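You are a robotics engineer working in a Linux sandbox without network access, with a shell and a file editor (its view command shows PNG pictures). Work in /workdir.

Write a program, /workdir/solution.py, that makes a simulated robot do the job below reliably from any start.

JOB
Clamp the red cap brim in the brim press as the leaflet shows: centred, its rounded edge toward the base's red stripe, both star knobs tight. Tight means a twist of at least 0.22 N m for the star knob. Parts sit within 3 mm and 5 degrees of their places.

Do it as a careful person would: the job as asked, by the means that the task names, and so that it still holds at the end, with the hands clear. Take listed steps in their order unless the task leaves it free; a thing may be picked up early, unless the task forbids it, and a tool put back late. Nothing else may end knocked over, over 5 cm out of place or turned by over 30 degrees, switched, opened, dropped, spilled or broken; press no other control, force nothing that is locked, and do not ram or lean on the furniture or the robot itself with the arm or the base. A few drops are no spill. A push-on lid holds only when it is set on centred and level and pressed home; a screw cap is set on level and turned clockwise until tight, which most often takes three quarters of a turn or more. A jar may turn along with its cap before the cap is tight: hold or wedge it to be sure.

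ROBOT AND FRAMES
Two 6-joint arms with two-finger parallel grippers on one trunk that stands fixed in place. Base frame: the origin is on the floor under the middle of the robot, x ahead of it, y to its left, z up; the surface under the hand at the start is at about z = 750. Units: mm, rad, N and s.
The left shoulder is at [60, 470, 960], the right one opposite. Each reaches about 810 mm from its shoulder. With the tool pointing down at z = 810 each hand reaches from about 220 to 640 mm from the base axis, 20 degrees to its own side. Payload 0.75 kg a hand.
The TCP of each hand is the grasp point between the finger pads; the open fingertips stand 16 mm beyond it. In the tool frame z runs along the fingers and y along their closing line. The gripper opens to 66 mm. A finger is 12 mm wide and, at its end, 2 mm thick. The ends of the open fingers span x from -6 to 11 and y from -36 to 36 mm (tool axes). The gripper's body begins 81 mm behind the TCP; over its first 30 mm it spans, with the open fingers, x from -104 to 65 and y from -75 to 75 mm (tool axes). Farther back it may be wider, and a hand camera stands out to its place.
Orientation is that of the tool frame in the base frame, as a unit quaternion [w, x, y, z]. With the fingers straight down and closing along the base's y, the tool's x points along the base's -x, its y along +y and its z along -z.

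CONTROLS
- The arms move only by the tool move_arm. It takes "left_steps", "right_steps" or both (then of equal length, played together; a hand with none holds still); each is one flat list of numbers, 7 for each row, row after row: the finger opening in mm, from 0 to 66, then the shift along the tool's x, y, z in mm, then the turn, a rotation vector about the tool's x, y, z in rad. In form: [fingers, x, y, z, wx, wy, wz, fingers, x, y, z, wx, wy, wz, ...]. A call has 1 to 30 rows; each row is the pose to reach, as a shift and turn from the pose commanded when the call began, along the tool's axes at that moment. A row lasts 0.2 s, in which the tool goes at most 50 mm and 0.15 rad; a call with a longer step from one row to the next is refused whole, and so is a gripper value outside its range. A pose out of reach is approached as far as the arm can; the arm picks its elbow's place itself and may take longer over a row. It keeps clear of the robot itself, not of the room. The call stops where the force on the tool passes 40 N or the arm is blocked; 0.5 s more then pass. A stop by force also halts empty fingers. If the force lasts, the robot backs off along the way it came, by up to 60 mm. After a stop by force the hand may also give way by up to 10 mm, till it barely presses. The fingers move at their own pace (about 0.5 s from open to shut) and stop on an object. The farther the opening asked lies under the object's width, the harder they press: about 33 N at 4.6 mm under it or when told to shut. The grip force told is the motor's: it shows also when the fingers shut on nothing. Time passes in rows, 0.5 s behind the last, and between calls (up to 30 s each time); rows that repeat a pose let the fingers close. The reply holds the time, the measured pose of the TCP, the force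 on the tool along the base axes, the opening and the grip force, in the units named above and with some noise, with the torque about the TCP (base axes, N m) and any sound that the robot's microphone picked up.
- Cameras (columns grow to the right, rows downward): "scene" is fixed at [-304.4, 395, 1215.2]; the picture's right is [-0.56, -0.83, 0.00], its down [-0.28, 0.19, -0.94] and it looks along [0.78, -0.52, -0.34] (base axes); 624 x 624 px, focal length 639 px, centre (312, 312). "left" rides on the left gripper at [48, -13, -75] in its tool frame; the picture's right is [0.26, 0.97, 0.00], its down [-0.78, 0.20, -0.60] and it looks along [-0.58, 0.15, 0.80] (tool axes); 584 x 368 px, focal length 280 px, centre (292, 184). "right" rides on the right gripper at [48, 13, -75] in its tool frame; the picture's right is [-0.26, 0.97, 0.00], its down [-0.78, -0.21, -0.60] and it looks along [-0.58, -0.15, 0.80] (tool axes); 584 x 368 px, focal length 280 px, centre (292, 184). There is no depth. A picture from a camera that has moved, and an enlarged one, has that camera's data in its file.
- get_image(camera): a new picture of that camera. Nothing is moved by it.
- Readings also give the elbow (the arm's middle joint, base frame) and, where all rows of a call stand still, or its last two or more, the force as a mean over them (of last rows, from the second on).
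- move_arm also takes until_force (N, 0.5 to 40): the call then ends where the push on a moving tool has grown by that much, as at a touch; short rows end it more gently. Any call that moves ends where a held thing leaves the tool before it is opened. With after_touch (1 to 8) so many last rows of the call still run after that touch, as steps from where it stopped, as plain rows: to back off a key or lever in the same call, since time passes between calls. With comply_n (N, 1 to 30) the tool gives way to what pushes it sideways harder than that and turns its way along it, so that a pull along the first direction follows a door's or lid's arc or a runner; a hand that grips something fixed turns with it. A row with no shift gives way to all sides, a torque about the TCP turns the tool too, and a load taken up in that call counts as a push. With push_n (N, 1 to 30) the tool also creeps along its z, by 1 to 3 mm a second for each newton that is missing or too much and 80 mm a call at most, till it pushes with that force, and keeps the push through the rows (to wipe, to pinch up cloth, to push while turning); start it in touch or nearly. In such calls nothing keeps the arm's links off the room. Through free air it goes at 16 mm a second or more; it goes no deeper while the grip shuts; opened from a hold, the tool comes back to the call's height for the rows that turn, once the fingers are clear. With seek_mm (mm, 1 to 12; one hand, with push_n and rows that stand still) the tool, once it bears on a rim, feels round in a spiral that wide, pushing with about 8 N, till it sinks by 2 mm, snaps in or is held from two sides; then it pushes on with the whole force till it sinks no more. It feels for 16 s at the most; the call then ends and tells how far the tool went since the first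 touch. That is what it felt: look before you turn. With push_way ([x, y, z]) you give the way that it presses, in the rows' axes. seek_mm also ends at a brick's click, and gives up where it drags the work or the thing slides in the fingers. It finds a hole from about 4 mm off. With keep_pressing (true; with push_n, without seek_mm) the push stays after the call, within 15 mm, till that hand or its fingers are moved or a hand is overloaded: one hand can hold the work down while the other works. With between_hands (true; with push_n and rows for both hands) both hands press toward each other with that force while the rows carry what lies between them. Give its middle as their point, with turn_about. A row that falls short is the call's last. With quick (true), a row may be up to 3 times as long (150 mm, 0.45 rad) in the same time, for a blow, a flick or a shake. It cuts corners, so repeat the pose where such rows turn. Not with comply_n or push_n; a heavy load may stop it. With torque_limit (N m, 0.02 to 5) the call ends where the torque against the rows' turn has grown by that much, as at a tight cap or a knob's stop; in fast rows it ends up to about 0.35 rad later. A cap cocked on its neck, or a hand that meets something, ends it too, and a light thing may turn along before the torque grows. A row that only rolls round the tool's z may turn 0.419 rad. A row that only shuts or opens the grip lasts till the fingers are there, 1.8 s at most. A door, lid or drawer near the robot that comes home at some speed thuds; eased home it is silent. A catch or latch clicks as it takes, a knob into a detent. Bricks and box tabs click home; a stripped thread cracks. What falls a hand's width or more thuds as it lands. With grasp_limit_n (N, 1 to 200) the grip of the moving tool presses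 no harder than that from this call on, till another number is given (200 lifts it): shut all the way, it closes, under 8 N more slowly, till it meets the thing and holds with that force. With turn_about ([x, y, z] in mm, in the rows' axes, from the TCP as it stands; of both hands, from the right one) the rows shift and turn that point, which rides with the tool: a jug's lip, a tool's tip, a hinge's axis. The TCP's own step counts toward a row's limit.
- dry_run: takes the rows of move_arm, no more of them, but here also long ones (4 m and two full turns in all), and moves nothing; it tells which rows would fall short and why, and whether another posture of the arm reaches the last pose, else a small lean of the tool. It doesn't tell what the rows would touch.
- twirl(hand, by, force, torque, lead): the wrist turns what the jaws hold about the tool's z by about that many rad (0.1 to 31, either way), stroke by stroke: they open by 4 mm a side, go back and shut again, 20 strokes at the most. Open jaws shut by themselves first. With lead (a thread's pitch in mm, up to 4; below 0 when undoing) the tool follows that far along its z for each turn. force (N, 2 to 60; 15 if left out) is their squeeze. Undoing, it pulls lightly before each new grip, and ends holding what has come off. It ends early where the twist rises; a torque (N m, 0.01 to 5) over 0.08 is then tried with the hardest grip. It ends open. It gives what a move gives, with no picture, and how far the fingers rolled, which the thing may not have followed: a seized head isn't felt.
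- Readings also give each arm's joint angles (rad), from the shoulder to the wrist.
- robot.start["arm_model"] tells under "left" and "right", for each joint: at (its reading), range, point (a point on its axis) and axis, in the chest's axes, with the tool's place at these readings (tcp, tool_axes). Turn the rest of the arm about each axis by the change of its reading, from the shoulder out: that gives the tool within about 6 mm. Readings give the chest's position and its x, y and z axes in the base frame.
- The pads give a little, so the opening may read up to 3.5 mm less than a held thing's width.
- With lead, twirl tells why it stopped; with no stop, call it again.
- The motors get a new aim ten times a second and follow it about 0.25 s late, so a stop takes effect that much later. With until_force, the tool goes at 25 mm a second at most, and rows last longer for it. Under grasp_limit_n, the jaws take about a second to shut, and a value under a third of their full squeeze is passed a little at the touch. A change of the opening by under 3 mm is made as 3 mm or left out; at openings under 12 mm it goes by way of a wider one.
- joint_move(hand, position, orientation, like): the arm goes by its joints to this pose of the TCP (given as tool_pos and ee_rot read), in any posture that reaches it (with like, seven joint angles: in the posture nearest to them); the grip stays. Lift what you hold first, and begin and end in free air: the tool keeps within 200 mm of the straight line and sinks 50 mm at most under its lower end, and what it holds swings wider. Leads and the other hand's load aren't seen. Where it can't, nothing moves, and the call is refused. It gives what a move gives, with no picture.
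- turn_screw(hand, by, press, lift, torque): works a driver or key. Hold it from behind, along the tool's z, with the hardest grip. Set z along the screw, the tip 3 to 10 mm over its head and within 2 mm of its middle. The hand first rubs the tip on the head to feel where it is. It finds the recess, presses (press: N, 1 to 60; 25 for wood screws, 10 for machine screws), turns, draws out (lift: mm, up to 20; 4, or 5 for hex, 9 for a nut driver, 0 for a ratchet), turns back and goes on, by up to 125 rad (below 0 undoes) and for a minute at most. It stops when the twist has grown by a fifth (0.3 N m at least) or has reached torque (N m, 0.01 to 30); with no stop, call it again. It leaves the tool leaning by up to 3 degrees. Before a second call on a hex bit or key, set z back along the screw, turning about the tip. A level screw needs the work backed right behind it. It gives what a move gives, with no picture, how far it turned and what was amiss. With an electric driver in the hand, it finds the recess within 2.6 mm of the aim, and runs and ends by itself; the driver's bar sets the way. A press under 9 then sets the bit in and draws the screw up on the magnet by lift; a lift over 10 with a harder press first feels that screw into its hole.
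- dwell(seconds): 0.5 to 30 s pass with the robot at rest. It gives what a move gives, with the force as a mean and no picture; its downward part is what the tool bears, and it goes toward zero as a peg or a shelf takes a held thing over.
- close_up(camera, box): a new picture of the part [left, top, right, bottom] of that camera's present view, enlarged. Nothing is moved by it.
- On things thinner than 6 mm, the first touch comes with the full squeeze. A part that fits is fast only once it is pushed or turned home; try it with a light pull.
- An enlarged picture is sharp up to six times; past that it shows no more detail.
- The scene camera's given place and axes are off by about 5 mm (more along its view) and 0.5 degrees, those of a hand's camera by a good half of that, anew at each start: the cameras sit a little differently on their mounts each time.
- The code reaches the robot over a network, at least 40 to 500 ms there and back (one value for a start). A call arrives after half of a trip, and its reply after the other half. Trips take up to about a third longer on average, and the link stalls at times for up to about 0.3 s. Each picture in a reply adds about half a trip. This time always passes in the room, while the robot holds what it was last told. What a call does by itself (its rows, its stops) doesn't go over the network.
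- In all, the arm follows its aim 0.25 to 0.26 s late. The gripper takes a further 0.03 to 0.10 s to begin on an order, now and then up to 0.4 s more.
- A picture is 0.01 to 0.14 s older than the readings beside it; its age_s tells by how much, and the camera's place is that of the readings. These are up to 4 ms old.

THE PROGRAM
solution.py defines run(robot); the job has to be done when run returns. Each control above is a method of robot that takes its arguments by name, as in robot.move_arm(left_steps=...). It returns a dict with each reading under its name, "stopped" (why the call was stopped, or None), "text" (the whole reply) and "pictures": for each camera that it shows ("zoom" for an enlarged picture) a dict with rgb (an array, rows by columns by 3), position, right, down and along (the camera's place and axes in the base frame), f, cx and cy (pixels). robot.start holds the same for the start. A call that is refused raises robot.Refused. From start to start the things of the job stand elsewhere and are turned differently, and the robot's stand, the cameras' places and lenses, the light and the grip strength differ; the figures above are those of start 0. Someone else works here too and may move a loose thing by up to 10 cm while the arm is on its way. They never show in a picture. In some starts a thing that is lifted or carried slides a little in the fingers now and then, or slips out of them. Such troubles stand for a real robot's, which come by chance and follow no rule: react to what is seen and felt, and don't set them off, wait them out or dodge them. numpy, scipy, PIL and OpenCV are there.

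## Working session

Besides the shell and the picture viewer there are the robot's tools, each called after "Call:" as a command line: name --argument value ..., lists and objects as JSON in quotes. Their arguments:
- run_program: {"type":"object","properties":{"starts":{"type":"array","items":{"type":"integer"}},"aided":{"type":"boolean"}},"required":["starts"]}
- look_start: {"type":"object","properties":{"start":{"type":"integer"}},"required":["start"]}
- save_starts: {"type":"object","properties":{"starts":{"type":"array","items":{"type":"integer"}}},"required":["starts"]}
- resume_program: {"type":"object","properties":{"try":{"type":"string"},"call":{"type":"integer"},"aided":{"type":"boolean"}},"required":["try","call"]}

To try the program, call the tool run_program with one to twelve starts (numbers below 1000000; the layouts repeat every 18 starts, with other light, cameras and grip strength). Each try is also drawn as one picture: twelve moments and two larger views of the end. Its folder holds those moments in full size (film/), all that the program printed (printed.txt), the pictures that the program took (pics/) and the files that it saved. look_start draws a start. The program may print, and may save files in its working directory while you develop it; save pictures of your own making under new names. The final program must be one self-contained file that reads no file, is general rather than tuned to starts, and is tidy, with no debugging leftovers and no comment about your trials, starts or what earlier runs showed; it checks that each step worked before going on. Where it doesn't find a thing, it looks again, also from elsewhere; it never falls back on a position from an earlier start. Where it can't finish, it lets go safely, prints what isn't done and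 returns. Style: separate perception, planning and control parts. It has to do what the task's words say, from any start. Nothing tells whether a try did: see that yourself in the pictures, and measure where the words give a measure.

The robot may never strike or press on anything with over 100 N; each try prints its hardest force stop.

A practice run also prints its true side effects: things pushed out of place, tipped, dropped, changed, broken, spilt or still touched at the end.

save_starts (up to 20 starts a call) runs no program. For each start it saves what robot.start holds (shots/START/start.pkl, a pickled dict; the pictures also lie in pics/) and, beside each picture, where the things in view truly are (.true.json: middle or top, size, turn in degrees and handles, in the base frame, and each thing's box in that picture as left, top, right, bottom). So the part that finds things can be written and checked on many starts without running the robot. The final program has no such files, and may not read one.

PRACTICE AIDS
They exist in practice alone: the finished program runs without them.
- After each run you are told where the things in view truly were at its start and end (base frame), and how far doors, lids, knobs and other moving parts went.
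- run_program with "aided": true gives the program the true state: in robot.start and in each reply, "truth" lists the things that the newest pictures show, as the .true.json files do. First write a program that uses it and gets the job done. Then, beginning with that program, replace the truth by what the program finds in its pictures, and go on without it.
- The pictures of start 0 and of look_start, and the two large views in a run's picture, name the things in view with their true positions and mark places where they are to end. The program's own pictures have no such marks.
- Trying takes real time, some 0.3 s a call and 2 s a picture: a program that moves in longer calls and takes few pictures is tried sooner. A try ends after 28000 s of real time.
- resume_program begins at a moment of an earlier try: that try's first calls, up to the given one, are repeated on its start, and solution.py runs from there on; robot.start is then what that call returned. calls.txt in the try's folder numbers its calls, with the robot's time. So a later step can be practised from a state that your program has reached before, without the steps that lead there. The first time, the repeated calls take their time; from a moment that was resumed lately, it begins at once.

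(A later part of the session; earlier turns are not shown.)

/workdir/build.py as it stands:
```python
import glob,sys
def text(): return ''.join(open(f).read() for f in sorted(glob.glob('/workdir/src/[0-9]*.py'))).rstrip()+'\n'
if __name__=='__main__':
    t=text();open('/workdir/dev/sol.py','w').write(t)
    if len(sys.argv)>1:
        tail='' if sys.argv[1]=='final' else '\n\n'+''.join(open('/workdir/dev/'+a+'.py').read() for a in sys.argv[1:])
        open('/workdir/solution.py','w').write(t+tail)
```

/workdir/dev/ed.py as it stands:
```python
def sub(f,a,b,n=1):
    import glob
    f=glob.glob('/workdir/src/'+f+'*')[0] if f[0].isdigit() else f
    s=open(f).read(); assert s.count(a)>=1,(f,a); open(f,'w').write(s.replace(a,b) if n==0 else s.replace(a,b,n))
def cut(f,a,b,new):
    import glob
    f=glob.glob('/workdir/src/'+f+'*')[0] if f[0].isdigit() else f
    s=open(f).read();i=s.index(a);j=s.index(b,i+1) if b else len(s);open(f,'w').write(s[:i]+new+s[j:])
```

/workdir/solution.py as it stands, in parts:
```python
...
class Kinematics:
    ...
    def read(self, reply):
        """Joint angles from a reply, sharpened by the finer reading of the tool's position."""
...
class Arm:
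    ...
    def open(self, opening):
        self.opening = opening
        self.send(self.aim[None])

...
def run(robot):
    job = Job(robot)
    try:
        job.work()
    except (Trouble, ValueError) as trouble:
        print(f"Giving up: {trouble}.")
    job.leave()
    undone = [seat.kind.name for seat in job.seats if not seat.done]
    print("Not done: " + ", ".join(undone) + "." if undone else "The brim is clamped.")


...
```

```bash
cd /workdir && cp -r src src_bak_ctx11 && python - <<'E'
import sys
sys.path.insert(0,'/workdir/dev')
from ed import *
sub('70','except (Trouble, ValueError) as trouble:','except (Trouble, ValueError, IndexError) as trouble:')
E
python build.py final && python -c "import ast;ast.parse(open('solution.py').read())" && wc solution.py && tail -12 solution.py && grep -nE "open\(|pickle|json|truth|imwrite|\.save\(|print\(" solution.py; sed -n 1,45p solution.py; md5sum solution.py; cp solution.py final_v1.py; df -h /workdir | tail -1
```

```text
  2809  16358 142412 solution.py
                worker.park()


def run(robot):
    job = Job(robot)
    try:
        job.work()
    except (Trouble, ValueError, IndexError) as trouble:
        print(f"Giving up: {trouble}.")
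    job.leave()
    undone = [seat.kind.name for seat in job.seats if not seat.done]
    print("Not done: " + ", ".join(undone) + "." if undone else "The brim is clamped.")
2068:    def open(self, opening):
2148:            arm.open(opening)
2353:        self.arms[hand].open(min(thing.kind.grip.width + 16, WIDE_OPEN))
2374:        arm.open(thing.kind.grip.opening)
2387:        arm.open(WIDE_OPEN)
2401:        arm.open(opening)
2415:        arm.open(thing.kind.grip.opening)
2446:        arm.open(BasePlanner.OPENING)
2521:            arm.open(KNOB.grip.opening)
2599:                print(f"Trouble: {trouble}.")
2806:        print(f"Giving up: {trouble}.")
2809:    print("Not done: " + ", ".join(undone) + "." if undone else "The brim is clamped.")
"""Clamp the cap brim in the brim press.

The order is the leaflet's: lower mould, brim, two sleeves, upper mould, two washers, two knobs.

  Geometry    rigid motions, the arms' kinematics and the shapes of the things
  Perception  finds the things in the hand cameras' pictures and calibrates the arms on them
  Planning    chooses grasps, regrasps, camera poses, paths and a place for the base
  Control     moves the arms, closes the loop on the readings, grips and screws
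  Job         the steps, each one checked before the next

Units are mm, rad and N. A pose is a 4 x 4 matrix. A twist is a shift and a rotation vector.
"""
import itertools
from contextlib import suppress
from dataclasses import dataclass, field, replace
from functools import cached_property

import cv2
import numpy as np
from scipy import ndimage
from scipy.spatial.transform import Rotation

HANDS = ("left", "right")
TABLE = 750.0
STAND_FRONT, STAND_TOP = 178.0, 835.0   # of the bench that carries the arms
Y, Z = np.eye(3)[1:]


class Trouble(Exception):
    """A step did not work out; the message says what was seen or felt."""


class Stopped(Trouble):
    """A move ended early."""


class Lost(Trouble):
    """A thing is not where it was thought to be."""

    def __init__(self, thing):
        super().__init__(f"the {thing.kind.name} is not where it should be")
        self.thing = thing


# ======================================================================================
ce364b58a699a2c4446d29b3464457d6  solution.py
/dev/vda        252G  6.1G   76G   8% /
```

Call:
run_program --starts '[234,235,241,244,245,249,250,251,254,260]' --aided false

```text
start 234: the program ran to its end; ended at 912 s after 439 calls; force stops 0; side effects: none; picture: runs/032_start234/film.png
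truly, at the start (base frame, mm): press base middle [319.0, 32.0, 796.0], turned 8.0 degrees; lower mould middle [274.0, 193.0, 783.0], turned -143.0 degrees; cap brim middle [418.0, 207.0, 788.0], turned -90.0 degrees; upper mould middle [365.0, -345.0, 780.0], turned 0.0 degrees; stop sleeve middle [449.0, -298.0, 785.0], turned -87.0 degrees; washer middle [345.0, -225.0, 769.0], turned -90.0 degrees; stop sleeve middle [472.0, -241.0, 785.0], turned 0.0 degrees; washer middle [345.0, -280.0, 769.0], turned -90.0 degrees; star knob middle [404.0, -281.0, 771.0], turned -76.0 degrees; star knob middle [252.0, -187.0, 763.0], turned 0.0 degrees; brim board middle [358.0, 207.0, 777.0], turned -90.0 degrees; clamp board middle [365.0, -285.0, 761.0], turned -90.0 degrees; cap brush middle [459.0, -478.0, 766.0], turned -62.0 degrees; brim press leaflet middle [694.0, -10.0, 883.0], turned -78.0 degrees
truly, at the end (base frame, mm): press base middle [368.0, -49.0, 796.0], turned -25.0 degrees; lower mould middle [369.0, -50.0, 789.0], turned 155.0 degrees; cap brim middle [370.0, -47.0, 798.0], turned -25.0 degrees; upper mould middle [369.0, -50.0, 810.0], turned -25.0 degrees; stop sleeve middle [266.0, -2.0, 791.0], turned -67.0 degrees; washer middle [470.0, -97.0, 833.0], turned -111.0 degrees; stop sleeve middle [469.0, -97.0, 791.0], turned 76.0 degrees; washer middle [266.0, -2.0, 833.0], turned -115.0 degrees; star knob middle [470.0, -96.0, 847.0], turned -77.0 degrees; star knob middle [267.0, -2.0, 847.0], turned -35.0 degrees; box lid middle [513.0, 458.0, 850.0], turned -88.0 degrees; baseball cap middle [544.0, 455.0, 824.0], its own corners [[415.0, 534.0, 788.0], [415.0, 391.0, 777.0], [623.0, 380.0, 810.0], [620.0, 516.0, 832.0]], 71% lying open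; baseball cap middle [522.0, 464.0, 799.0], its own corners [[373.0, 530.0, 765.0], [383.0, 380.0, 763.0], [593.0, 388.0, 765.0], [650.0, 557.0, 812.0]], 68% lying open; baseball cap middle [519.0, 464.0, 796.0], its own corners [[383.0, 536.0, 756.0], [389.0, 382.0, 756.0], [597.0, 403.0, 764.0], [598.0, 539.0, 766.0]], 70% lying open; cap brush middle [459.0, -478.0, 766.0], turned -62.0 degrees; storage box middle [513.0, 458.0, 800.0], turned -88.0 degrees
truly, parts that move: lint roller roll turns from 0 (shut) to 360 (open) degrees: 0 at the start, 0 to 0 on the way, 0 at the end
The brim is clamped.

start 235: the program ran to its end; ended at 947 s after 459 calls; force stops 0; side effects: none; picture: runs/032_start235/film.png
truly, at the start (base frame, mm): press base middle [411.0, -74.0, 796.0], turned -178.0 degrees; lower mould middle [391.0, 305.0, 780.0], turned 178.0 degrees; cap brim middle [505.0, 201.0, 788.0], turned -92.0 degrees; upper mould middle [465.0, -345.0, 780.0], turned 0.0 degrees; stop sleeve middle [621.0, -249.0, 777.0], turned 126.0 degrees; washer middle [445.0, -225.0, 769.0], turned -90.0 degrees; stop sleeve middle [640.0, -197.0, 760.0], turned 79.0 degrees; washer middle [445.0, -280.0, 769.0], turned -90.0 degrees; star knob middle [561.0, -186.0, 763.0], turned -73.0 degrees; star knob middle [365.0, -280.0, 771.0], turned -90.0 degrees; brim board middle [445.0, 204.0, 777.0], turned -92.0 degrees; clamp board middle [465.0, -285.0, 761.0], turned -90.0 degrees
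truly, at the end (base frame, mm): press base middle [401.0, -68.0, 796.0], turned 138.0 degrees; lower mould middle [400.0, -68.0, 789.0], turned 139.0 degrees; cap brim middle [398.0, -73.0, 798.0], turned 139.0 degrees; upper mould middle [400.0, -68.0, 810.0], turned -41.0 degrees; stop sleeve middle [317.0, 6.0, 791.0], turned 151.0 degrees; washer middle [317.0, 6.0, 833.0], turned -27.0 degrees; stop sleeve middle [484.0, -143.0, 791.0], turned -13.0 degrees; washer middle [484.0, -143.0, 833.0], turned -131.0 degrees; star knob middle [485.0, -143.0, 847.0], turned 31.0 degrees; star knob middle [317.0, 6.0, 847.0], turned -81.0 degrees; box lid middle [613.0, 458.0, 850.0], turned -88.0 degrees; clamp board middle [464.0, -285.0, 761.0], turned -90.0 degrees; baseball cap middle [644.0, 455.0, 824.0], its own corners [[515.0, 534.0, 788.0], [515.0, 391.0, 777.0], [723.0, 380.0, 810.0], [720.0, 516.0, 832.0]], 71% lying open; baseball cap middle [622.0, 464.0, 799.0], its own corners [[473.0, 530.0, 765.0], [483.0, 380.0, 763.0], [693.0, 388.0, 765.0], [750.0, 557.0, 812.0]], 68% lying open; baseball cap middle [619.0, 464.0, 796.0], its own corners [[483.0, 536.0, 756.0], [489.0, 382.0, 756.0], [697.0, 403.0, 764.0], [698.0, 539.0, 766.0]], 70% lying open; cap brush middle [559.0, -478.0, 766.0], turned -62.0 degrees
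truly, parts that move: lint roller roll turns from 0 (shut) to 360 (open) degrees: 0 at the start, 0 to 0 on the way, 0 at the end
The brim is clamped.

start 241: the program ran to its end; ended at 1364 s after 577 calls; force stops 0; side effects: none; picture: runs/032_start241/film.png
truly, at the start (base frame, mm): press base middle [560.0, 68.0, 796.0], turned -115.0 degrees; lower mould middle [385.0, 303.0, 783.0], turned 70.0 degrees; cap brim middle [542.0, 322.0, 788.0], turned -92.0 degrees; upper mould middle [463.0, -248.0, 780.0], turned 1.0 degrees; stop sleeve middle [480.0, -161.0, 785.0], turned -14.0 degrees; washer middle [442.0, -128.0, 769.0], turned -89.0 degrees; stop sleeve middle [566.0, -192.0, 785.0], turned -143.0 degrees; washer middle [442.0, -183.0, 769.0], turned -89.0 degrees; star knob middle [272.0, -118.0, 763.0], turned 46.0 degrees; star knob middle [327.0, -184.0, 771.0], turned 130.0 degrees; brim board middle [482.0, 325.0, 777.0], turned -92.0 degrees; clamp board middle [463.0, -188.0, 761.0], turned -89.0 degrees; cap brush middle [559.0, -378.0, 766.0], turned -62.0 degrees
truly, at the end (base frame, mm): press base middle [362.0, 43.0, 796.0], turned -69.0 degrees; lower mould middle [362.0, 43.0, 789.0], turned 111.0 degrees; cap brim middle [366.0, 44.0, 798.0], turned -69.0 degrees; upper mould middle [361.0, 43.0, 810.0], turned 111.0 degrees; washer middle [401.0, -62.0, 833.0], turned 5.0 degrees; stop sleeve middle [322.0, 147.0, 791.0], turned 2.0 degrees; washer middle [321.0, 147.0, 833.0], turned -12.0 degrees; star knob middle [322.0, 147.0, 847.0], turned -91.0 degrees; star knob middle [401.0, -62.0, 847.0], turned 115.0 degrees; brim board middle [482.0, 325.0, 777.0], turned -92.0 degrees; box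 lid middle [613.0, 558.0, 850.0], turned -88.0 degrees; cap brush middle [559.0, -378.0, 766.0], turned -62.0 degrees; baseball cap middle [644.0, 555.0, 824.0], its own corners [[515.0, 634.0, 788.0], [515.0, 491.0, 777.0], [723.0, 480.0, 810.0], [720.0, 616.0, 832.0]], 71% lying open; lint roller roll middle [572.0, -557.0, 776.0], turned to 0.0 degrees (shut 0.0, open 360.0)
truly, parts that move: lint roller roll turns from 0 (shut) to 360 (open) degrees: 0 at the start, 0 to 0 on the way, 0 at the end
The brim is clamped.

start 244: the program ran to its end; ended at 1478 s after 594 calls; force stops 0; side effects: none; picture: runs/032_start244/film.png
truly, at the start (base frame, mm): press base middle [447.0, 76.0, 796.0], turned 152.0 degrees; lower mould middle [384.0, 285.0, 783.0], turned 45.0 degrees; cap brim middle [530.0, 312.0, 788.0], turned -96.0 degrees; upper mould middle [446.0, -223.0, 780.0], turned 4.0 degrees; stop sleeve middle [379.0, -107.0, 785.0], turned -73.0 degrees; washer middle [419.0, -104.0, 769.0], turned -86.0 degrees; stop sleeve middle [615.0, -96.0, 760.0], turned 94.0 degrees; washer middle [422.0, -159.0, 769.0], turned -86.0 degrees; star knob middle [316.0, -107.0, 771.0], turned 16.0 degrees; star knob middle [342.0, -164.0, 771.0], turned -86.0 degrees; clamp board middle [443.0, -163.0, 761.0], turned -86.0 degrees; brim board middle [470.0, 319.0, 777.0], turned -96.0 degrees; cap brush middle [559.0, -378.0, 766.0], turned -62.0 degrees
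truly, at the end (base frame, mm): press base middle [434.0, 80.0, 796.0], turned -139.0 degrees; lower mould middle [434.0, 80.0, 789.0], turned 41.0 degrees; cap brim middle [437.0, 76.0, 798.0], turned -139.0 degrees; upper mould middle [434.0, 79.0, 810.0], turned -139.0 degrees; stop sleeve middle [350.0, 6.0, 791.0], turned -12.0 degrees; washer middle [502.0, 151.0, 843.0], turned 15.0 degrees; stop sleeve middle [519.0, 153.0, 791.0], turned -8.0 degrees; washer middle [351.0, 6.0, 833.0], turned -40.0 degrees; star knob middle [316.0, -106.0, 771.0], turned 16.0 degrees; star knob middle [342.0, -164.0, 771.0], turned -86.0 degrees; brim board middle [470.0, 319.0, 777.0], turned -96.0 degrees; box lid middle [613.0, 558.0, 850.0], turned -88.0 degrees; cap brush middle [559.0, -378.0, 766.0], turned -62.0 degrees; lint roller roll middle [572.0, -557.0, 776.0], turned to 0.0 degrees (shut 0.0, open 360.0); baseball cap middle [644.0, 555.0, 824.0], its own corners [[515.0, 634.0, 788.0], [515.0, 491.0, 777.0], [723.0, 480.0, 810.0], [720.0, 616.0, 832.0]], 71% lying open
truly, parts that move: lint roller roll turns from 0 (shut) to 360 (open) degrees: 0 at the start, 0 to 0 on the way, 0 at the end
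Trouble: the washer catches on its way down.
Trouble: the washer is not where it should be.
Trouble: no hand can take hold of the washer.
Trouble: the washer is nowhere to be seen.
Trouble: no hand can take hold of the washer.
Trouble: no hand can take hold of the washer.
Trouble: no hand can take hold of the washer.
Giving up: the washer would not go to its place.
Not done: washer, star knob, star knob.

start 245: the program ran to its end; ended at 1054 s after 516 calls; force stops 0; side effects: none; picture: runs/032_start245/film.png
truly, at the start (base frame, mm): press base middle [477.0, 172.0, 796.0], turned 16.0 degrees; lower mould middle [318.0, 429.0, 779.0], turned -95.0 degrees; cap brim middle [530.0, 365.0, 788.0], turned -90.0 degrees; upper mould middle [465.0, -195.0, 780.0], turned 0.0 degrees; stop sleeve middle [588.0, -39.0, 777.0], turned 31.0 degrees; washer middle [445.0, -75.0, 769.0], turned -90.0 degrees; stop sleeve middle [623.0, -79.0, 777.0], turned -94.0 degrees; washer middle [445.0, -130.0, 769.0], turned -90.0 degrees; star knob middle [330.0, -75.0, 771.0], turned 38.0 degrees; star knob middle [253.0, -127.0, 763.0], turned 96.0 degrees; clamp board middle [465.0, -135.0, 761.0], turned -90.0 degrees; brim board middle [470.0, 365.0, 777.0], turned -90.0 degrees; box lid middle [613.0, 608.0, 850.0], turned -88.0 degrees; baseball cap middle [644.0, 605.0, 824.0], its own corners [[515.0, 684.0, 788.0], [515.0, 541.0, 777.0], [723.0, 530.0, 810.0], [720.0, 666.0, 832.0]], 71% lying open; baseball cap middle [622.0, 614.0, 799.0], its own corners [[473.0, 680.0, 765.0], [483.0, 530.0, 763.0], [693.0, 538.0, 765.0], [750.0, 707.0, 812.0]], 68% lying open; cap brush middle [559.0, -328.0, 766.0], turned -62.0 degrees
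truly, at the end (base frame, mm): press base middle [394.0, 92.0, 796.0], turned 38.0 degrees; lower mould middle [395.0, 92.0, 789.0], turned -141.0 degrees; cap brim middle [392.0, 96.0, 798.0], turned 39.0 degrees; upper mould middle [394.0, 92.0, 810.0], turned 38.0 degrees; stop sleeve middle [482.0, 161.0, 791.0], turned 130.0 degrees; washer middle [306.0, 22.0, 833.0], turned -63.0 degrees; stop sleeve middle [306.0, 22.0, 791.0], turned -26.0 degrees; washer middle [482.0, 161.0, 833.0], turned -21.0 degrees; star knob middle [482.0, 161.0, 847.0], turned 44.0 degrees; star knob middle [306.0, 23.0, 847.0], turned -175.0 degrees; brim board middle [470.0, 365.0, 777.0], turned -90.0 degrees; box lid middle [613.0, 608.0, 850.0], turned -88.0 degrees; lint roller roll middle [572.0, -507.0, 776.0], turned to 0.0 degrees (shut 0.0, open 360.0); cap brush middle [559.0, -328.0, 766.0], turned -62.0 degrees; lint roller middle [565.0, -558.0, 776.0], turned 82.0 degrees
truly, parts that move: lint roller roll turns from 0 (shut) to 360 (open) degrees: 0 at the start, 0 to 0 on the way, 0 at the end
The brim is clamped.

start 249: the program ran to its end; ended at 1007 s after 452 calls; force stops 0; side effects: none; picture: runs/032_start249/film.png
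truly, at the start (base frame, mm): press base middle [397.0, 22.0, 796.0], turned -174.0 degrees; lower mould middle [265.0, 253.0, 783.0], turned 61.0 degrees; cap brim middle [413.0, 301.0, 788.0], turned -92.0 degrees; upper mould middle [217.0, -126.0, 776.0], turned 85.0 degrees; stop sleeve middle [513.0, -69.0, 760.0], turned 172.0 degrees; washer middle [345.0, -125.0, 769.0], turned -90.0 degrees; stop sleeve middle [397.0, -141.0, 785.0], turned -134.0 degrees; washer middle [345.0, -180.0, 769.0], turned -90.0 degrees; star knob middle [274.0, -161.0, 771.0], turned -162.0 degrees; star knob middle [353.0, -258.0, 771.0], turned -148.0 degrees; clamp board middle [365.0, -185.0, 761.0], turned -90.0 degrees; brim board middle [353.0, 304.0, 777.0], turned -92.0 degrees; cap brush middle [459.0, -378.0, 766.0], turned -62.0 degrees; brim press leaflet middle [683.0, 65.0, 883.0], turned -94.0 degrees
truly, at the end (base frame, mm): press base middle [302.0, 33.0, 796.0], turned 133.0 degrees; lower mould middle [302.0, 32.0, 789.0], turned 133.0 degrees; cap brim middle [298.0, 29.0, 798.0], turned 133.0 degrees; upper mould middle [303.0, 33.0, 810.0], turned 133.0 degrees; stop sleeve middle [377.0, -49.0, 791.0], turned 115.0 degrees; washer middle [226.0, 115.0, 833.0], turned -96.0 degrees; stop sleeve middle [226.0, 116.0, 791.0], turned -91.0 degrees; washer middle [378.0, -49.0, 833.0], turned -78.0 degrees; star knob middle [226.0, 115.0, 847.0], turned -100.0 degrees; star knob middle [378.0, -50.0, 847.0], turned -160.0 degrees; box lid middle [513.0, 558.0, 850.0], turned -88.0 degrees; brim board middle [353.0, 304.0, 777.0], turned -92.0 degrees; cap brush middle [459.0, -378.0, 766.0], turned -62.0 degrees; lint roller roll middle [472.0,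 -557.0, 776.0], turned to 0.0 degrees (shut 0.0, open 360.0); storage box middle [513.0, 558.0, 800.0], turned -88.0 degrees; lint roller middle [465.0, -608.0, 776.0], turned 82.0 degrees
truly, parts that move: lint roller roll turns from 0 (shut) to 360 (open) degrees: 0 at the start, 0 to 0 on the way, 0 at the end
The brim is clamped.

start 250: the program ran to its end; ended at 1041 s after 454 calls; force stops 0; side effects: none; picture: runs/032_start250/film.png
truly, at the start (base frame, mm): press base middle [453.0, 47.0, 796.0], turned 19.0 degrees; lower mould middle [327.0, 304.0, 783.0], turned -18.0 degrees; cap brim middle [493.0, 258.0, 788.0], turned -95.0 degrees; upper mould middle [427.0, -268.0, 780.0], turned -6.0 degrees; stop sleeve middle [293.0, -174.0, 785.0], turned -104.0 degrees; washer middle [419.0, -146.0, 769.0], turned -96.0 degrees; stop sleeve middle [527.0, -170.0, 785.0], turned 82.0 degrees; washer middle [414.0, -201.0, 769.0], turned -96.0 degrees; star knob middle [258.0, -165.0, 763.0], turned -44.0 degrees; star knob middle [482.0, -137.0, 771.0], turned -163.0 degrees; clamp board middle [433.0, -208.0, 761.0], turned -96.0 degrees; brim board middle [433.0, 264.0, 777.0], turned -95.0 degrees; brim press leaflet middle [730.0, -64.0, 883.0], turned -97.0 degrees; cap brush middle [509.0, -428.0, 766.0], turned -62.0 degrees
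truly, at the end (base frame, mm): press base middle [339.0, 25.0, 796.0], turned -53.0 degrees; lower mould middle [339.0, 25.0, 789.0], turned -53.0 degrees; cap brim middle [343.0, 28.0, 798.0], turned -53.0 degrees; upper mould middle [339.0, 26.0, 810.0], turned 127.0 degrees; stop sleeve middle [406.0, -64.0, 791.0], turned -65.0 degrees; washer middle [272.0, 115.0, 833.0], turned -40.0 degrees; stop sleeve middle [273.0, 115.0, 791.0], turned 134.0 degrees; washer middle [406.0, -64.0, 833.0], turned -121.0 degrees; star knob middle [272.0, 115.0, 847.0], turned -176.0 degrees; star knob middle [406.0, -65.0, 847.0], turned -153.0 degrees; box lid middle [563.0, 508.0, 850.0], turned -88.0 degrees; baseball cap middle [594.0, 504.0, 824.0], its own corners [[465.0, 584.0, 788.0], [465.0, 441.0, 777.0], [673.0, 430.0, 810.0], [670.0, 566.0, 832.0]], 71% lying open; baseball cap middle [572.0, 514.0, 799.0], its own corners [[423.0, 580.0, 765.0], [433.0, 430.0, 763.0], [643.0, 438.0, 765.0], [700.0, 607.0, 812.0]], 68% lying open; cap brush middle [509.0, -428.0, 766.0], turned -62.0 degrees; baseball cap middle [569.0, 514.0, 796.0], its own corners [[433.0, 586.0, 756.0], [439.0, 432.0, 756.0], [647.0, 453.0, 764.0], [648.0, 588.0, 766.0]], 70% lying open; brim board middle [433.0, 264.0, 777.0], turned -95.0 degrees
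truly, parts that move: lint roller roll turns from 0 (shut) to 360 (open) degrees: 0 at the start, 0 to 0 on the way, 0 at the end
The brim is clamped.

start 251: the program ran to its end; ended at 962 s after 431 calls; force stops 0; side effects: none; picture: runs/032_start251/film.png
truly, at the start (base frame, mm): press base middle [376.0, 90.0, 796.0], turned 26.0 degrees; lower mould middle [296.0, 289.0, 783.0], turned 113.0 degrees; cap brim middle [450.0, 347.0, 788.0], turned -96.0 degrees; upper mould middle [401.0, -190.0, 780.0], turned -3.0 degrees; stop sleeve middle [523.0, -147.0, 785.0], turned -113.0 degrees; washer middle [386.0, -69.0, 769.0], turned -93.0 degrees; stop sleeve middle [497.0, -100.0, 785.0], turned -140.0 degrees; washer middle [384.0, -124.0, 769.0], turned -93.0 degrees; star knob middle [271.0, -55.0, 771.0], turned -119.0 degrees; star knob middle [333.0, -91.0, 771.0], turned 16.0 degrees; clamp board middle [404.0, -130.0, 761.0], turned -93.0 degrees; brim board middle [390.0, 353.0, 777.0], turned -96.0 degrees; cap brush middle [509.0, -328.0, 766.0], turned -62.0 degrees; brim press leaflet middle [719.0, 30.0, 883.0], turned -75.0 degrees
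truly, at the end (base frame, mm): press base middle [346.0, 43.0, 796.0], turned 12.0 degrees; lower mould middle [346.0, 43.0, 789.0], turned -168.0 degrees; cap brim middle [345.0, 48.0, 798.0], turned 12.0 degrees; upper mould middle [346.0, 43.0, 810.0], turned 12.0 degrees; stop sleeve middle [237.0, 20.0, 791.0], turned -106.0 degrees; washer middle [236.0, 20.0, 833.0], turned -39.0 degrees; stop sleeve middle [455.0, 67.0, 791.0], turned -98.0 degrees; washer middle [455.0, 67.0, 833.0], turned -126.0 degrees; star knob middle [456.0, 67.0, 847.0], turned -103.0 degrees; star knob middle [237.0, 20.0, 847.0], turned 35.0 degrees; brim board middle [390.0, 353.0, 777.0], turned -96.0 degrees; box lid middle [563.0, 608.0, 850.0], turned -88.0 degrees; lint roller roll middle [522.0, -507.0, 776.0], turned to 0.0 degrees (shut 0.0, open 360.0); cap brush middle [509.0, -328.0, 766.0], turned -62.0 degrees; lint roller middle [515.0, -558.0, 776.0], turned 82.0 degrees; baseball cap middle [594.0, 604.0, 824.0], its own corners [[465.0, 684.0, 788.0], [465.0, 541.0, 777.0], [673.0, 530.0, 810.0], [670.0, 666.0, 832.0]], 71% lying open
truly, parts that move: lint roller roll turns from 0 (shut) to 360 (open) degrees: 0 at the start, 0 to 0 on the way, 0 at the end
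The brim is clamped.

start 254: the program ran to its end; ended at 906 s after 438 calls; force stops 0; side effects: none; picture: runs/032_start254/film.png
truly, at the start (base frame, mm): press base middle [397.0, 67.0, 796.0], turned -19.0 degrees; lower mould middle [280.0, 342.0, 783.0], turned 96.0 degrees; cap brim middle [477.0, 322.0, 788.0], turned -79.0 degrees; upper mould middle [429.0, -222.0, 780.0], turned 3.0 degrees; stop sleeve middle [501.0, -128.0, 785.0], turned -119.0 degrees; washer middle [402.0, -103.0, 769.0], turned -87.0 degrees; stop sleeve middle [550.0, -163.0, 785.0], turned -174.0 degrees; washer middle [405.0, -158.0, 769.0], turned -87.0 degrees; star knob middle [347.0, -99.0, 771.0], turned 31.0 degrees; star knob middle [325.0, -162.0, 771.0], turned -87.0 degrees; clamp board middle [425.0, -162.0, 761.0], turned -87.0 degrees; brim board middle [418.0, 310.0, 777.0], turned -79.0 degrees; cap brush middle [509.0, -378.0, 766.0], turned -62.0 degrees; brim press leaflet middle [719.0, 98.0, 883.0], turned -87.0 degrees
truly, at the end (base frame, mm): press base middle [341.0, 24.0, 796.0], turned 35.0 degrees; lower mould middle [341.0, 23.0, 789.0], turned -145.0 degrees; cap brim middle [339.0, 26.0, 798.0], turned 35.0 degrees; upper mould middle [342.0, 23.0, 810.0], turned 34.0 degrees; stop sleeve middle [248.0, -40.0, 791.0], turned -54.0 degrees; washer middle [433.0, 87.0, 833.0], turned -113.0 degrees; stop sleeve middle [434.0, 87.0, 791.0], turned 176.0 degrees; washer middle [249.0, -40.0, 833.0], turned -66.0 degrees; star knob middle [433.0, 87.0, 847.0], turned 114.0 degrees; star knob middle [249.0, -40.0, 847.0], turned -82.0 degrees; box lid middle [563.0, 558.0, 850.0], turned -88.0 degrees; brim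 board middle [418.0, 310.0, 777.0], turned -78.0 degrees; cap brush middle [509.0, -378.0, 766.0], turned -62.0 degrees; baseball cap middle [594.0, 555.0, 824.0], its own corners [[465.0, 634.0, 788.0], [465.0, 491.0, 777.0], [673.0, 480.0, 810.0], [670.0, 616.0, 832.0]], 71% lying open; baseball cap middle [572.0, 564.0, 799.0], its own corners [[423.0, 630.0, 765.0], [433.0, 480.0, 763.0], [643.0, 488.0, 765.0], [700.0, 657.0, 812.0]], 68% lying open; lint roller roll middle [522.0, -557.0, 776.0], turned to 0.0 degrees (shut 0.0, open 360.0)
truly, parts that move: lint roller roll turns from 0 (shut) to 360 (open) degrees: 0 at the start, 0 to 0 on the way, 0 at the end
The brim is clamped.

start 260: the program ran to its end; ended at 625 s after 318 calls; force stops 0; side effects: none; picture: runs/032_start260/film.png
truly, at the start (base frame, mm): press base middle [494.0, -26.0, 796.0], turned -165.0 degrees; lower mould middle [340.0, 217.0, 783.0], turned -44.0 degrees; cap brim middle [520.0, 207.0, 788.0], turned -88.0 degrees; upper mould middle [471.0, -334.0, 780.0], turned -4.0 degrees; stop sleeve middle [596.0, -155.0, 760.0], turned 178.0 degrees; washer middle [459.0, -213.0, 769.0], turned -94.0 degrees; stop sleeve middle [307.0, -199.0, 777.0], turned 10.0 degrees; washer middle [455.0, -268.0, 769.0], turned -94.0 degrees; star knob middle [379.0, -208.0, 771.0], turned -94.0 degrees; star knob middle [676.0, -285.0, 763.0], turned 14.0 degrees; clamp board middle [475.0, -274.0, 761.0], turned -94.0 degrees; brim board middle [460.0, 206.0, 777.0], turned -88.0 degrees; cap brush middle [559.0, -478.0, 766.0], turned -62.0 degrees
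truly, at the end (base frame, mm): press base middle [406.0, -49.0, 796.0], turned 145.0 degrees; lower mould middle [407.0, -50.0, 789.0], turned -35.0 degrees; cap brim middle [404.0, -54.0, 798.0], turned 145.0 degrees; upper mould middle [407.0, -49.0, 810.0], turned -35.0 degrees; stop sleeve middle [498.0, -113.0, 791.0], turned -11.0 degrees; washer middle [515.0, -163.0, 751.0], turned -55.0 degrees; stop sleeve middle [314.0, 15.0, 791.0], turned 35.0 degrees; washer middle [314.0, 15.0, 833.0], turned -98.0 degrees; star knob middle [379.0, -209.0, 771.0], turned -94.0 degrees; star knob middle [676.0, -285.0, 763.0], turned 14.0 degrees; box lid middle [613.0, 458.0, 850.0], turned -88.0 degrees; baseball cap middle [644.0, 455.0, 824.0], its own corners [[515.0, 534.0, 788.0], [515.0, 391.0, 777.0], [723.0, 380.0, 810.0], [720.0, 516.0, 832.0]], 71% lying open; clamp board middle [475.0, -276.0, 761.0], turned -93.0 degrees; baseball cap middle [622.0, 464.0, 799.0], its own corners [[473.0, 530.0, 765.0], [483.0, 380.0, 763.0], [693.0, 388.0, 765.0], [750.0, 557.0, 812.0]], 68% lying open; baseball cap middle [619.0, 464.0, 796.0], its own corners [[483.0, 536.0, 756.0], [489.0, 382.0, 756.0], [697.0, 403.0, 764.0], [698.0, 539.0, 766.0]], 70% lying open; cap brush middle [559.0, -478.0, 766.0], turned -62.0 degrees
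truly, parts that move: lint roller roll turns from 0 (shut) to 360 (open) degrees: 0 at the start, 0 to 0 on the way, 0 at the end
Trouble: the way leads out of the right arm's reach.
Trouble: the washer catches on its way down.
Trouble: the washer cannot be set down as it is held.
Trouble: the washer cannot be set down as it is held.
Trouble: the washer cannot be set down as it is held.
Giving up: the washer would not go to its place.
Not done: washer, star knob, star knob.
```

```bash
cd /workdir && ls runs/032_start244 runs/032_start260 && ls runs/032_start244/pics | wc -l && cat src/65_skills.py
```

```text
runs/032_start244:
calls.txt
film
film.png
pics
printed.txt
solution.py

runs/032_start260:
calls.txt
film
film.png
pics
printed.txt
solution.py
444


# ======================================================================================
# Control: skills
# ======================================================================================

class Worker:
    """Looks about, takes up, sets down, drags and screws. One arm works, the other is parked."""

    PARKS = {hand: shift(300, y, TABLE + 360) @ tool_down(0) for hand, y in zip(HANDS, (440, -440))}
    STROKE = (-1.8, 2.2)       # the wrist's roll at the start and at the end of a stroke
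    SEARCH = ((130, 0), (130, 0.05), (250, 0.05), (250, 0.1), (700, 0.18))   # radius, concession on the score
    TIGHT = 0.32               # N m beyond the friction of an idle stroke

    def __init__(self, robot):
        self.world = World(robot.start)
        self.link = Link(robot, self.world)
        self.eyes = Eyes(self.link, self.world)
        self.arms = self.link.arms
        self.reaches = {hand: Reach(self.world, hand) for hand in HANDS}
        self.blanks = {hand: self.eyes.view_of(hand, robot.start["pictures"][hand], robot.start) for hand in HANDS}
        self.busy = None

    def terrain(self, without=None):
        return Terrain(self.world, self.eyes.known, self.eyes.edge, without)

    # ---- getting about

    def begin(self):
        for hand, arm in self.arms.items():
            arm.jump(self.world.joints_for(hand, self.PARKS[hand]))

    def park(self):
        if self.busy:
            self.travel(self.busy, self.PARKS[self.busy])
            self.busy = None

    def travel(self, hand, goal):
        """Go up, across and down to a tool pose in free air."""
        if self.busy != hand:
            self.park()
        self.busy, arm = hand, self.arms[hand]
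        if not arm.in_step:
            arm.jump(arm.aim)
        near = finger_points(max(arm.opening, arm.reading("opening")))
        if arm.held:
            near = np.vstack([near, carry(arm.held.local, arm.held.kind.surface[0][::2])])
        arm.follow(self.reaches[hand].route(goal, self.terrain(), near))
        if norm(offset(arm.tool, goal)[:3]) > 15:
            arm.lose_step()
            raise Trouble(f"the {hand} arm fell short of its goal")

    def slide(self, hand, *goals, speed=12.0):
        """Go straight through these tool poses."""
        ends = (self.arms[hand].tool,) + goals
        self.arms[hand].follow(np.vstack([self.reaches[hand].line(*pair) for pair in zip(ends, goals)]), speed)

    def rise(self, hand, height):
        self.slide(hand, *self.reaches[hand].raised(self.arms[hand].tool, np.linspace(0, height, 3))[1:], speed=20)

    def back_off(self, opening):
        """After trouble: free the fingers from what they touch but should not hold, and get clear."""
        if not self.busy:
            return
        arm = self.arms[self.busy]
        arm.in_step = False
        if not arm.held and arm.opening < opening:
            arm.relax()
            arm.open(opening)
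        if arm.tool[2, 3] < TABLE + 170:
            self.rise(self.busy, min(TABLE + 190 - arm.tool[2, 3], 90))

    # ---- looking

    def tour(self, hand, points, need, count, close=False):
        """Pictures from several sides that cover these points according to need."""
        tools = self.reaches[hand].viewpoints(self.blanks[hand], points, need, count, self.terrain() if close else None)
        self.arms[hand].opening, views = WIDE_OPEN, []
        while tools:
            steps = np.abs(self.world.joints_for(hand, np.array(tools)) - self.arms[hand].q).max(1)
            self.travel(hand, tools.pop(steps.argmin()))
            views.append(self.eyes.look(hand))
        return views

    def free_hands(self, point):
        """The hands that hold nothing, the handier one for this point first."""
        return sorted((hand for hand in HANDS if not self.arms[hand].held),
                      key=lambda hand: norm(self.reaches[hand].shoulder - point) - 60 * (hand == self.busy))

    def glance(self, hand, thing):
        """Take a picture from where the hand is. Gives whether the thing is in view; if so, it has to fit."""
        found = self.eyes.digest(self.eyes.look(hand), thing).get(thing)
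        if found and not found.good:
            raise Lost(thing)
        return bool(found)

    def look_at(self, thing, count):
        """Measure a thing from several sides. Gives whether most pictures show it."""
        points = carry(self.world.pose(thing), thing.kind.surface[0][::8])
        views = self.tour(self.free_hands(points.mean(0))[0], points, np.ones(len(points)), count, close=True)
        fits = [self.eyes.digest(view, thing).get(thing) for view in views]
        return 2 * sum(found.good for found in fits if found) >= count

    def search(self, kind, around, stages, without=None, guesses=(), views=()):
        """Find a thing, first near a point, then farther out. Gives its pose and the views.

        Each stage looks where the pictures so far show least, then closely at the best doubtful candidate.
        """
        eyes, views, examined = self.eyes, list(views), []

        def look(hand, points, need, count, close):
            for view in self.tour(hand, points, need, count, close):
                eyes.digest(view, without=without)
                views.append(view)

        for radius, concession in stages:
            (x0, y0), (x1, y1) = area = area_round(around, radius)
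            points = np.mgrid[x0:x1:14j, y0:y1:14j, TABLE + 20:TABLE + 21].reshape(3, -1).T
            for hand in self.free_hands(around)[:1 + (radius > 300)]:
                look(hand, points, 0.1 ** eyes.coverage(views, points), 3, radius < 300)
            for again in (True, False):
                found = eyes.candidates(kind, views, area, 1, without, [*guesses, *examined])
                fresh = [T for _, T in found if all(norm((T - other)[:3, 3]) > 30 for other in examined)]
                for score, T in found[:1]:
                    unmoved = without is not None and norm(kind.middle_at(T) - around) < 6
                    checked = not fresh or T is not fresh[0]
                    if score > kind.sure_score - max(concession * checked, 0.15 * unmoved):
                        return T, views
                if not (again and fresh):
                    break
                examined.append(fresh[0])
                points = carry(fresh[0], kind.surface[0][::8])
                look(self.free_hands(points[0])[0], points, np.ones(len(points)), 2, True)
        raise Trouble(f"the {kind.name} is nowhere to be seen")

    def find(self, kind, views):
        """Search for a thing that these views did not show for sure. Gives them with the new ones."""
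        T, more = self.search(kind, self.eyes.home(kind), self.SEARCH[2:], views=views)
        self.world.add(kind, *found_at(kind, T))
        self.review(more[len(views):])
        return more

    def refind(self, thing, guesses):
        """Search for a thing round the place where it was last; what sits on it is then measured anew."""
        world = self.world
        around = thing.kind.middle_at(world.pose(thing)) if thing.lost_at is None else thing.lost_at
        T, views = self.search(thing.kind, around, self.SEARCH, thing, guesses)
        world.put(thing, None, *found_at(thing.kind, T))
        thing.lost_at = around
        for part in world.things:
            if part.parent is thing:
                world.put(part, thing, *part.prior)
        self.review(views)

    def review(self, views):
        for view in views:
            self.eyes.digest(view)
        self.eyes.chart(views)

    # ---- taking up and setting down

    def approach(self, hand, thing, local, opening, distance):
        """Bring the open fingers round a thing, with two looks on the way."""
        arm, world = self.arms[hand], self.world
        goal = world.pose(thing) @ local
        way = (self.reaches[hand].backed(goal, distance, self.terrain(thing), finger_points(opening)) - goal)[:3, 3]
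        arm.opening = opening
        self.travel(hand, shift(*way) @ goal)
        for shares, slack in (((0.85, 0.45), 8), ((0.3, 0), 4.5)):
            world.loosen(thing, spread_of(thing.kind, thing.local, 0.7, 0.1, 0.002, 0.005))
            self.glance(hand, thing)
            goals = [shift(*share * way) @ world.pose(thing) @ local for share in shares]
            self.slide(hand, *goals)
            if (miss := norm(offset(arm.tool, goals[-1])[:3])) > slack:
                raise Trouble(f"the fingers came to rest {miss:.0f} mm from their place at the {thing.kind.name}")

    def grip(self, hand, kind):
        arm = self.arms[hand]
        arm.shut(kind.grip.force)
        if abs(arm.reading("opening") + 1.5 - kind.grip.width) > 4.5:
            raise Trouble(f"the fingers closed to {arm.reading('opening'):.0f} mm at the {kind.name}")

    def take(self, thing, hand, local):
        """Grip a thing with the tool at this pose in its axes, and lift it clear."""
        self.approach(hand, thing, local, thing.kind.grip.opening, 90)
        T = inv(self.arms[hand].tool) @ self.world.pose(thing)
        self.grip(hand, thing.kind)
        T = gripped(thing.kind, T)
        self.world.put(thing, hand, T, slip_spread(thing.kind, T, 0.8, 0.6))
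        self.rise(hand, 50)
        self.check_hold(thing)

    def feel(self, thing):
        """Whether a thing is still in the fingers; if not, it is taken to lie below them."""
        if thing.parent in HANDS and self.arms[thing.parent].reading("opening") < thing.kind.grip.width / 2 - 3:
            T = thing.kind.resting(0, 0, *self.arms[thing.parent].tool[:2, 3], TABLE)
            self.world.put(thing, None, T, spread_of(thing.kind, T, 1, 1, 0.01, 0.01))
        return thing.parent in HANDS

    def check_hold(self, thing):
        """Feel that the thing is still held and see how it lies in the fingers. Gives what the picture shows."""
        if not self.feel(thing):
            raise Lost(thing)
        view, before, trials = self.eyes.look(thing.parent), self.world.cov, []
        for slip in (0.3, 1.5, 4.5, 10):
            self.world.cov = before.copy()
            self.world.loosen(thing, slip_spread(thing.kind, thing.local, slip, 0.15 + slip / 10))
            found = self.eyes.measure(view, thing)
            trials.append((found.merit - slip / 50, slip, self.world.cov))
            if found.match - slip / 60 > 0.85:
                break
        self.world.cov = max(trials)[2]
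        return self.eyes.digest(view)

    def tool_over(self, seat, thing, height):
        """The tool pose that puts the held thing so high over a seat."""
        return shift(z=height) @ self.world.pose(seat.parent) @ seat.local @ inv(thing.local)

    def way_off(self, seat, thing):
        """How far a thing lies from a seat, along the room's axes."""
        return (self.world.pose(thing) - self.world.pose(seat.parent) @ seat.local)[:3, 3]

    def aim(self, thing, seat):
        """Look at the held thing and at the press under it."""
        seen = self.check_hold(thing)
        if seat.parent:
            press = [seen[part] for part in seen if part.kind in RIGID and seat.parent in (part, part.parent)]
            if sum(found.points for found in press) > 100 and all(found.match < 0.9 * found.enough for found in press):
                raise Lost(seat.parent)
            if thing not in seen or not seen[thing].good:
                raise Trouble(f"the {thing.kind.name} is not seen in the fingers")

    def enter(self, thing, seat):
        """Lower the held thing into a seat. Gives whether it went in."""
        hand = thing.parent
        inside = max(seat.entry - 9, seat.drop - 2)
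        self.slide(hand, *(self.tool_over(seat, thing, height) for height in (seat.entry + 14, inside)), speed=8)
        if not seat.parent:
            return True
        self.world.loosen(seat.parent, spread_of(BASE, seat.parent.local, 0.6, 0.01, 1e-4, 0.005))
        if thing.kind is KNOB:
            return self.start_thread(thing, seat)
        caught = max((seat.entry + inside) / 2 + 1, 2.5)
        if self.way_off(seat, thing)[2] > caught:
            return False
        found = self.check_hold(thing).get(thing)
        tilt = np.arccos(min(abs(self.world.pose(thing)[2, 2]), 1))
        if (found and not found.good) or tilt > (0.25 if thing.kind.small else 0.06):
            return False
        if inside > seat.drop + 3 and self.way_off(seat, thing)[2] < caught:
            self.slide(hand, self.tool_over(seat, thing, seat.drop))
            caught = seat.drop + 4.5
        return self.way_off(seat, thing)[2] < caught and norm(self.way_off(seat, thing)[:2]) < 7

    def set_down(self, thing, seat):
        """Lower the held thing into a seat; where it catches, lift it, look, and try close beside."""
        hand = thing.parent
        self.travel(hand, self.tool_over(seat, thing, seat.entry + 25))
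        for probe in seat.probes():
            self.aim(thing, seat)
            if self.enter(thing, probe):
                return
            self.rise(hand, 25 + seat.entry - self.way_off(seat, thing)[2])
        raise Trouble(f"the {thing.kind.name} catches on its way down")

    def let_go(self, thing, seat):
        """Open the fingers, rise, and see that the thing has stayed. A stud leaves it little play."""
        hand, world = thing.parent, self.world
        local = inv(world.pose(seat.parent)) @ world.pose(thing)
        if thing.kind is not KNOB:
            local[2, 3] = seat.local[2, 3]
        if seat.on_stud:
            local[:2, 3] = seat.local[:2, 3]
        self.arms[hand].open(min(thing.kind.grip.width + 16, WIDE_OPEN))
        play = 0.5 if seat.on_stud else 1.5
        world.put(thing, seat.parent, local, spread_of(thing.kind, local, play, 1.5, 0.04, 0.03))
        self.rise(hand, 45)
        with suppress(Lost):
            if self.glance(hand, thing):
                return
        if not self.look_at(thing, 2):
            raise Lost(thing)

    def centre(self, hand, local, seat, aside):
        """Close the fingers round a thing that lies so far aside in its seat, and so slide it toward the middle."""
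        thing, arm, world = seat.thing, self.arms[hand], self.world
        place = inv(world.pose(seat.parent)) @ world.pose(thing) @ shift(y=-np.clip(aside, -2, 2))
        self.approach(hand, seat.parent, place @ local, thing.kind.grip.opening, 90)
        goal = world.pose(seat.parent) @ place @ local
        for _ in range(3):
            if abs(offset(goal, arm.tool)[1]) > 0.6:
                self.rise(hand, 30)
                self.slide(hand, goal, speed=8)
        self.grip(hand, thing.kind)
        arm.open(thing.kind.grip.opening)
        world.put(thing, seat.parent, place, spread_of(thing.kind, place, 0.7, 0.5, 0.01, 0.01))
        self.rise(hand, 45)

    def drop_off(self, hand):
        """As a last resort, lower what the hand holds until it touches, and let go."""
        arm = self.arms[hand]
        goal = shift(z=TABLE + 15 - arm.tool[2, 3]) @ arm.tool
        with suppress(Trouble):
            path = self.reaches[hand].line(arm.tool, goal)
            arm.float_through(path, until_force=12)
        thing = arm.held
        self.world.put(thing, None, *found_at(thing.kind, self.world.pose(thing)))
        arm.open(WIDE_OPEN)
        self.rise(hand, 90)

    def roll_over(self, thing, hand, local, opening, tipped):
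        """Take a mould that has fallen over, set it on an edge past its balance, and let it tip."""
        arm, world = self.arms[hand], self.world
        self.approach(hand, thing, local, opening, 90)
        T = inv(arm.tool) @ world.pose(thing)
        arm.shut(thing.kind.grip.force)
        world.put(thing, hand, T, slip_spread(thing.kind, T, 0.8, 0.6))
        self.rise(hand, 50)
        self.travel(hand, shift(z=25) @ tipped @ inv(T))
        self.slide(hand, tipped @ inv(T))
        world.put(thing, None, *found_at(thing.kind, tipped))
        arm.open(opening)
        self.slide(hand, shift(*-30 * unit(arm.tool[:2, 2]), 5) @ arm.tool, speed=30)
        self.rise(hand, 80)
        self.refind(thing, [])

    # ---- sliding things over the table

    def draw_clear(self, thing, hand, local, step):
        """Pinch a thing that is hemmed in, and slide it out by this step."""
        arm, world = self.arms[hand], self.world
        self.approach(hand, thing, local, thing.kind.grip.opening, 90)
        arm.shut(thing.kind.grip.force)
        self.slide(hand, shift(*step, 3) @ arm.tool)
        world.put(thing, None, *found_at(thing.kind, shift(*step) @ world.pose(thing)))
        arm.open(thing.kind.grip.opening)
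        self.rise(hand, 80)
        self.refind(thing, [thing.local])

    def haul(self, hand, step):
        """Pull the tool along against a load. The command leads by as much as the arm gives, mostly at the waist."""
        arm, reach, start = self.arms[hand], self.reaches[hand], self.arms[hand].tool
        swing = unit(np.cross(Z, start[:3, 3] - reach.shoulder))[:2]
        lead, count = BasePlanner.LEAD * (swing @ unit(step)) * swing, np.ceil(norm(step) / 20)
        for share in np.minimum(np.arange(1, count + 3) / count, 1):
            goal = share * step + lead
            arm.pull_to(reach.checked(self.world.joints_for(hand, shift(*goal) @ start)))
            gone = (arm.tool - start)[:2, 3]
            if norm(step - gone) < 6 or arm.reading("opening") < 3 or not arm.in_step:
                break
            lead = (goal - gone) / max(norm(goal - gone) / (2.5 * BasePlanner.LEAD), 1)
        arm.relax()

    def drag(self, base, hand, local, stud, step):
        """Draw the base along by a stud, then find where it has got to."""
        arm, world = self.arms[hand], self.world
        self.approach(hand, base, local, BasePlanner.OPENING, 120)
        arm.shut(200)
        start, state = arm.tool, state_of(world.pose(base))[None]
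        try:
            self.haul(hand, step)
        finally:
            for _ in range(20):
                state = BasePlanner.drawn(state, stud, (arm.tool - start)[None, :2, 3] / 20)
            T = shift(*state[0, :2], TABLE) @ turn_z(state[0, 2])
            world.put(base, None, T, spread_of(BASE, T, 10, 0.2, 0.001, 0.1))
        arm.open(BasePlanner.OPENING)
        self.rise(hand, 80)
        self.refind(base, [base.local])

    # ---- the knobs

    def stroke(self, hand, seat, press=0.0):
        """Turn the tool clockwise about a stud, to the end of a stroke. Gives whether the twist rose before."""
        arm = self.arms[hand]
        axis = shift(*(self.world.pose(seat.parent) @ seat.local)[:3, 3])
        angle = self.STROKE[1] - arm.q[5]
        turns = turn_z(-np.linspace(0, angle, 2 + int(abs(angle) / 0.14)))
        tools = shift(z=-press) @ axis @ turns @ inv(axis) @ arm.tool
        path = self.reaches[hand].checked(self.world.joints_for(hand, tools))
        arm.float_through(path[:1])
        try:
            arm.float_through(path[1:], torque_limit=0.12)
        except Stopped:
            arm.float_through(arm.q[None])
            return True
        return False

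    def start_thread(self, knob, seat):
        """Give the knob its first turn on the stud's tip. Gives whether it then stands a light pull."""
        hand, arm = knob.parent, self.arms[knob.parent]
        roll = arm.q[5]
        if self.stroke(hand, seat, press=6):
            arm.roll(roll - 1 - arm.q[5], 0.14)
            raise Trouble("the star knob binds on its stud")
        start = arm.tool
        for height in (9, 14):
            self.slide(hand, shift(z=height) @ start, speed=8)
            if (arm.tool - start)[2, 3] < height - 5.5:
                arm.relax()
                return True
        return False

    def draw_tight(self, hand, idle):
        """Turn on in small steps until the twist is well beyond that of an idle stroke."""
        arm = self.arms[hand]
        while arm.aim[5] < arm.model.high[5] - 0.15:
            arm.roll(0.05, 0.03)
            if arm.twist > idle + self.TIGHT:
                return True
        return False

    def knob_hold(self, hand, knob):
        """The strain, and the tool's pose in the knob's axes, of an upright hold at the start of a stroke."""
        holds = turn_z(np.arange(6) * WHOLE / 6) @ shift(z=KNOB.grip.station + 6) @ tool_down(0)
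        tools = self.world.pose(knob) @ holds
        best = np.argmin(np.nan_to_num(np.abs(self.world.joints_for(hand, tools)[:, 5] - self.STROKE[0]), nan=9))
        return self.reaches[hand].strain(tools[best]), holds[best]

    def stand_on_stud(self, knob, seat, turned):
        """The knob is on its thread, so only its height and turn are in doubt; the base may have crept."""
        local = inv(self.world.pose(seat.parent)) @ self.world.pose(knob)
        local = shift(*seat.local[:2, 3], local[2, 3] - PITCH * turned / WHOLE) @ turn_z(heading(local[:3, 0]) - turned)
        self.world.put(knob, seat.parent, local, spread_of(KNOB, local, 0.3, 0.7, 0.002, 0.25))
        self.world.loosen(seat.parent, spread_of(BASE, seat.parent.local, 1.5, 0.01, 1e-4, 0.012))

    def tighten(self, seat):
        """Screw the knob on this seat down, stroke by stroke, and draw it tight."""
        knob, world = seat.thing, self.world
        self.stand_on_stud(knob, seat, 0)
        hand = min(HANDS, key=lambda hand: self.knob_hold(hand, knob)[0] - 0.3 * (hand == self.busy))
        arm, idle = self.arms[hand], [0.14]
        self.approach(hand, knob, self.knob_hold(hand, knob)[1], KNOB.grip.opening, 60)
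        for _ in range(16):
            self.grip(hand, KNOB)
            start = arm.q[5]
            if self.stroke(hand, seat):
                tight = self.draw_tight(hand, np.median(idle))
            else:
                tight, idle = False, idle + [arm.twist]
            self.stand_on_stud(knob, seat, arm.q[5] - start)
            arm.open(KNOB.grip.opening)
            if tight:
                self.rise(hand, 45)
                if self.way_off(seat, knob)[2] > 3.5:
                    raise Trouble("the star knob is stiff before it is down")
                return True
            arm.roll(self.STROKE[0] - arm.q[5], 0.4)
            self.eyes.digest(self.eyes.look(hand), knob)
            goal = world.pose(knob) @ self.knob_hold(hand, knob)[1]
            if not arm.in_step:
                arm.jump(arm.aim)
            arm.roll(world.joints_for(hand, goal)[5] - arm.q[5], 0.4)
            if norm(offset(arm.tool, goal)[:3]) > 2:
                self.slide(hand, goal)
        raise Trouble("the star knob turns without getting tight")


def gripped(kind, T):
    """The pose in the tool of a thing at T once the fingers have centred it."""
    station = carry(T, np.array([[0, 0, kind.grip.station]]))[0]
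    if kind.grip.spins == 2:
        turn = rot(np.cross(T[:3, 1], Y * np.sign(T[1, 1])))
    else:
        turn = rot(np.cross(T[:3, 2], unit(T[:3, 2] * (1, 0, 1))))
    return shift(*station * (1, 0, 1)) @ pose(turn, np.zeros(3)) @ shift(*-station) @ T


def slip_spread(kind, T, along, across):
    """The covariance of twist of a held thing that may have slid so far along and across the pads."""
    about = adjoint(inv(T) @ shift(*carry(T, np.array([[0, 0, kind.grip.station]]))[0]))
    pivot = 0.015 + along / (22 if kind is WASHER else 33)
    spread = about @ np.diag(np.square([along, across, along, across / 40, pivot, across / 40])) @ about.T
    spread[5, 5] += ({KNOB: 0.4, BRIM: 0.08}.get(kind, 0) * across) ** 2
    return spread
```

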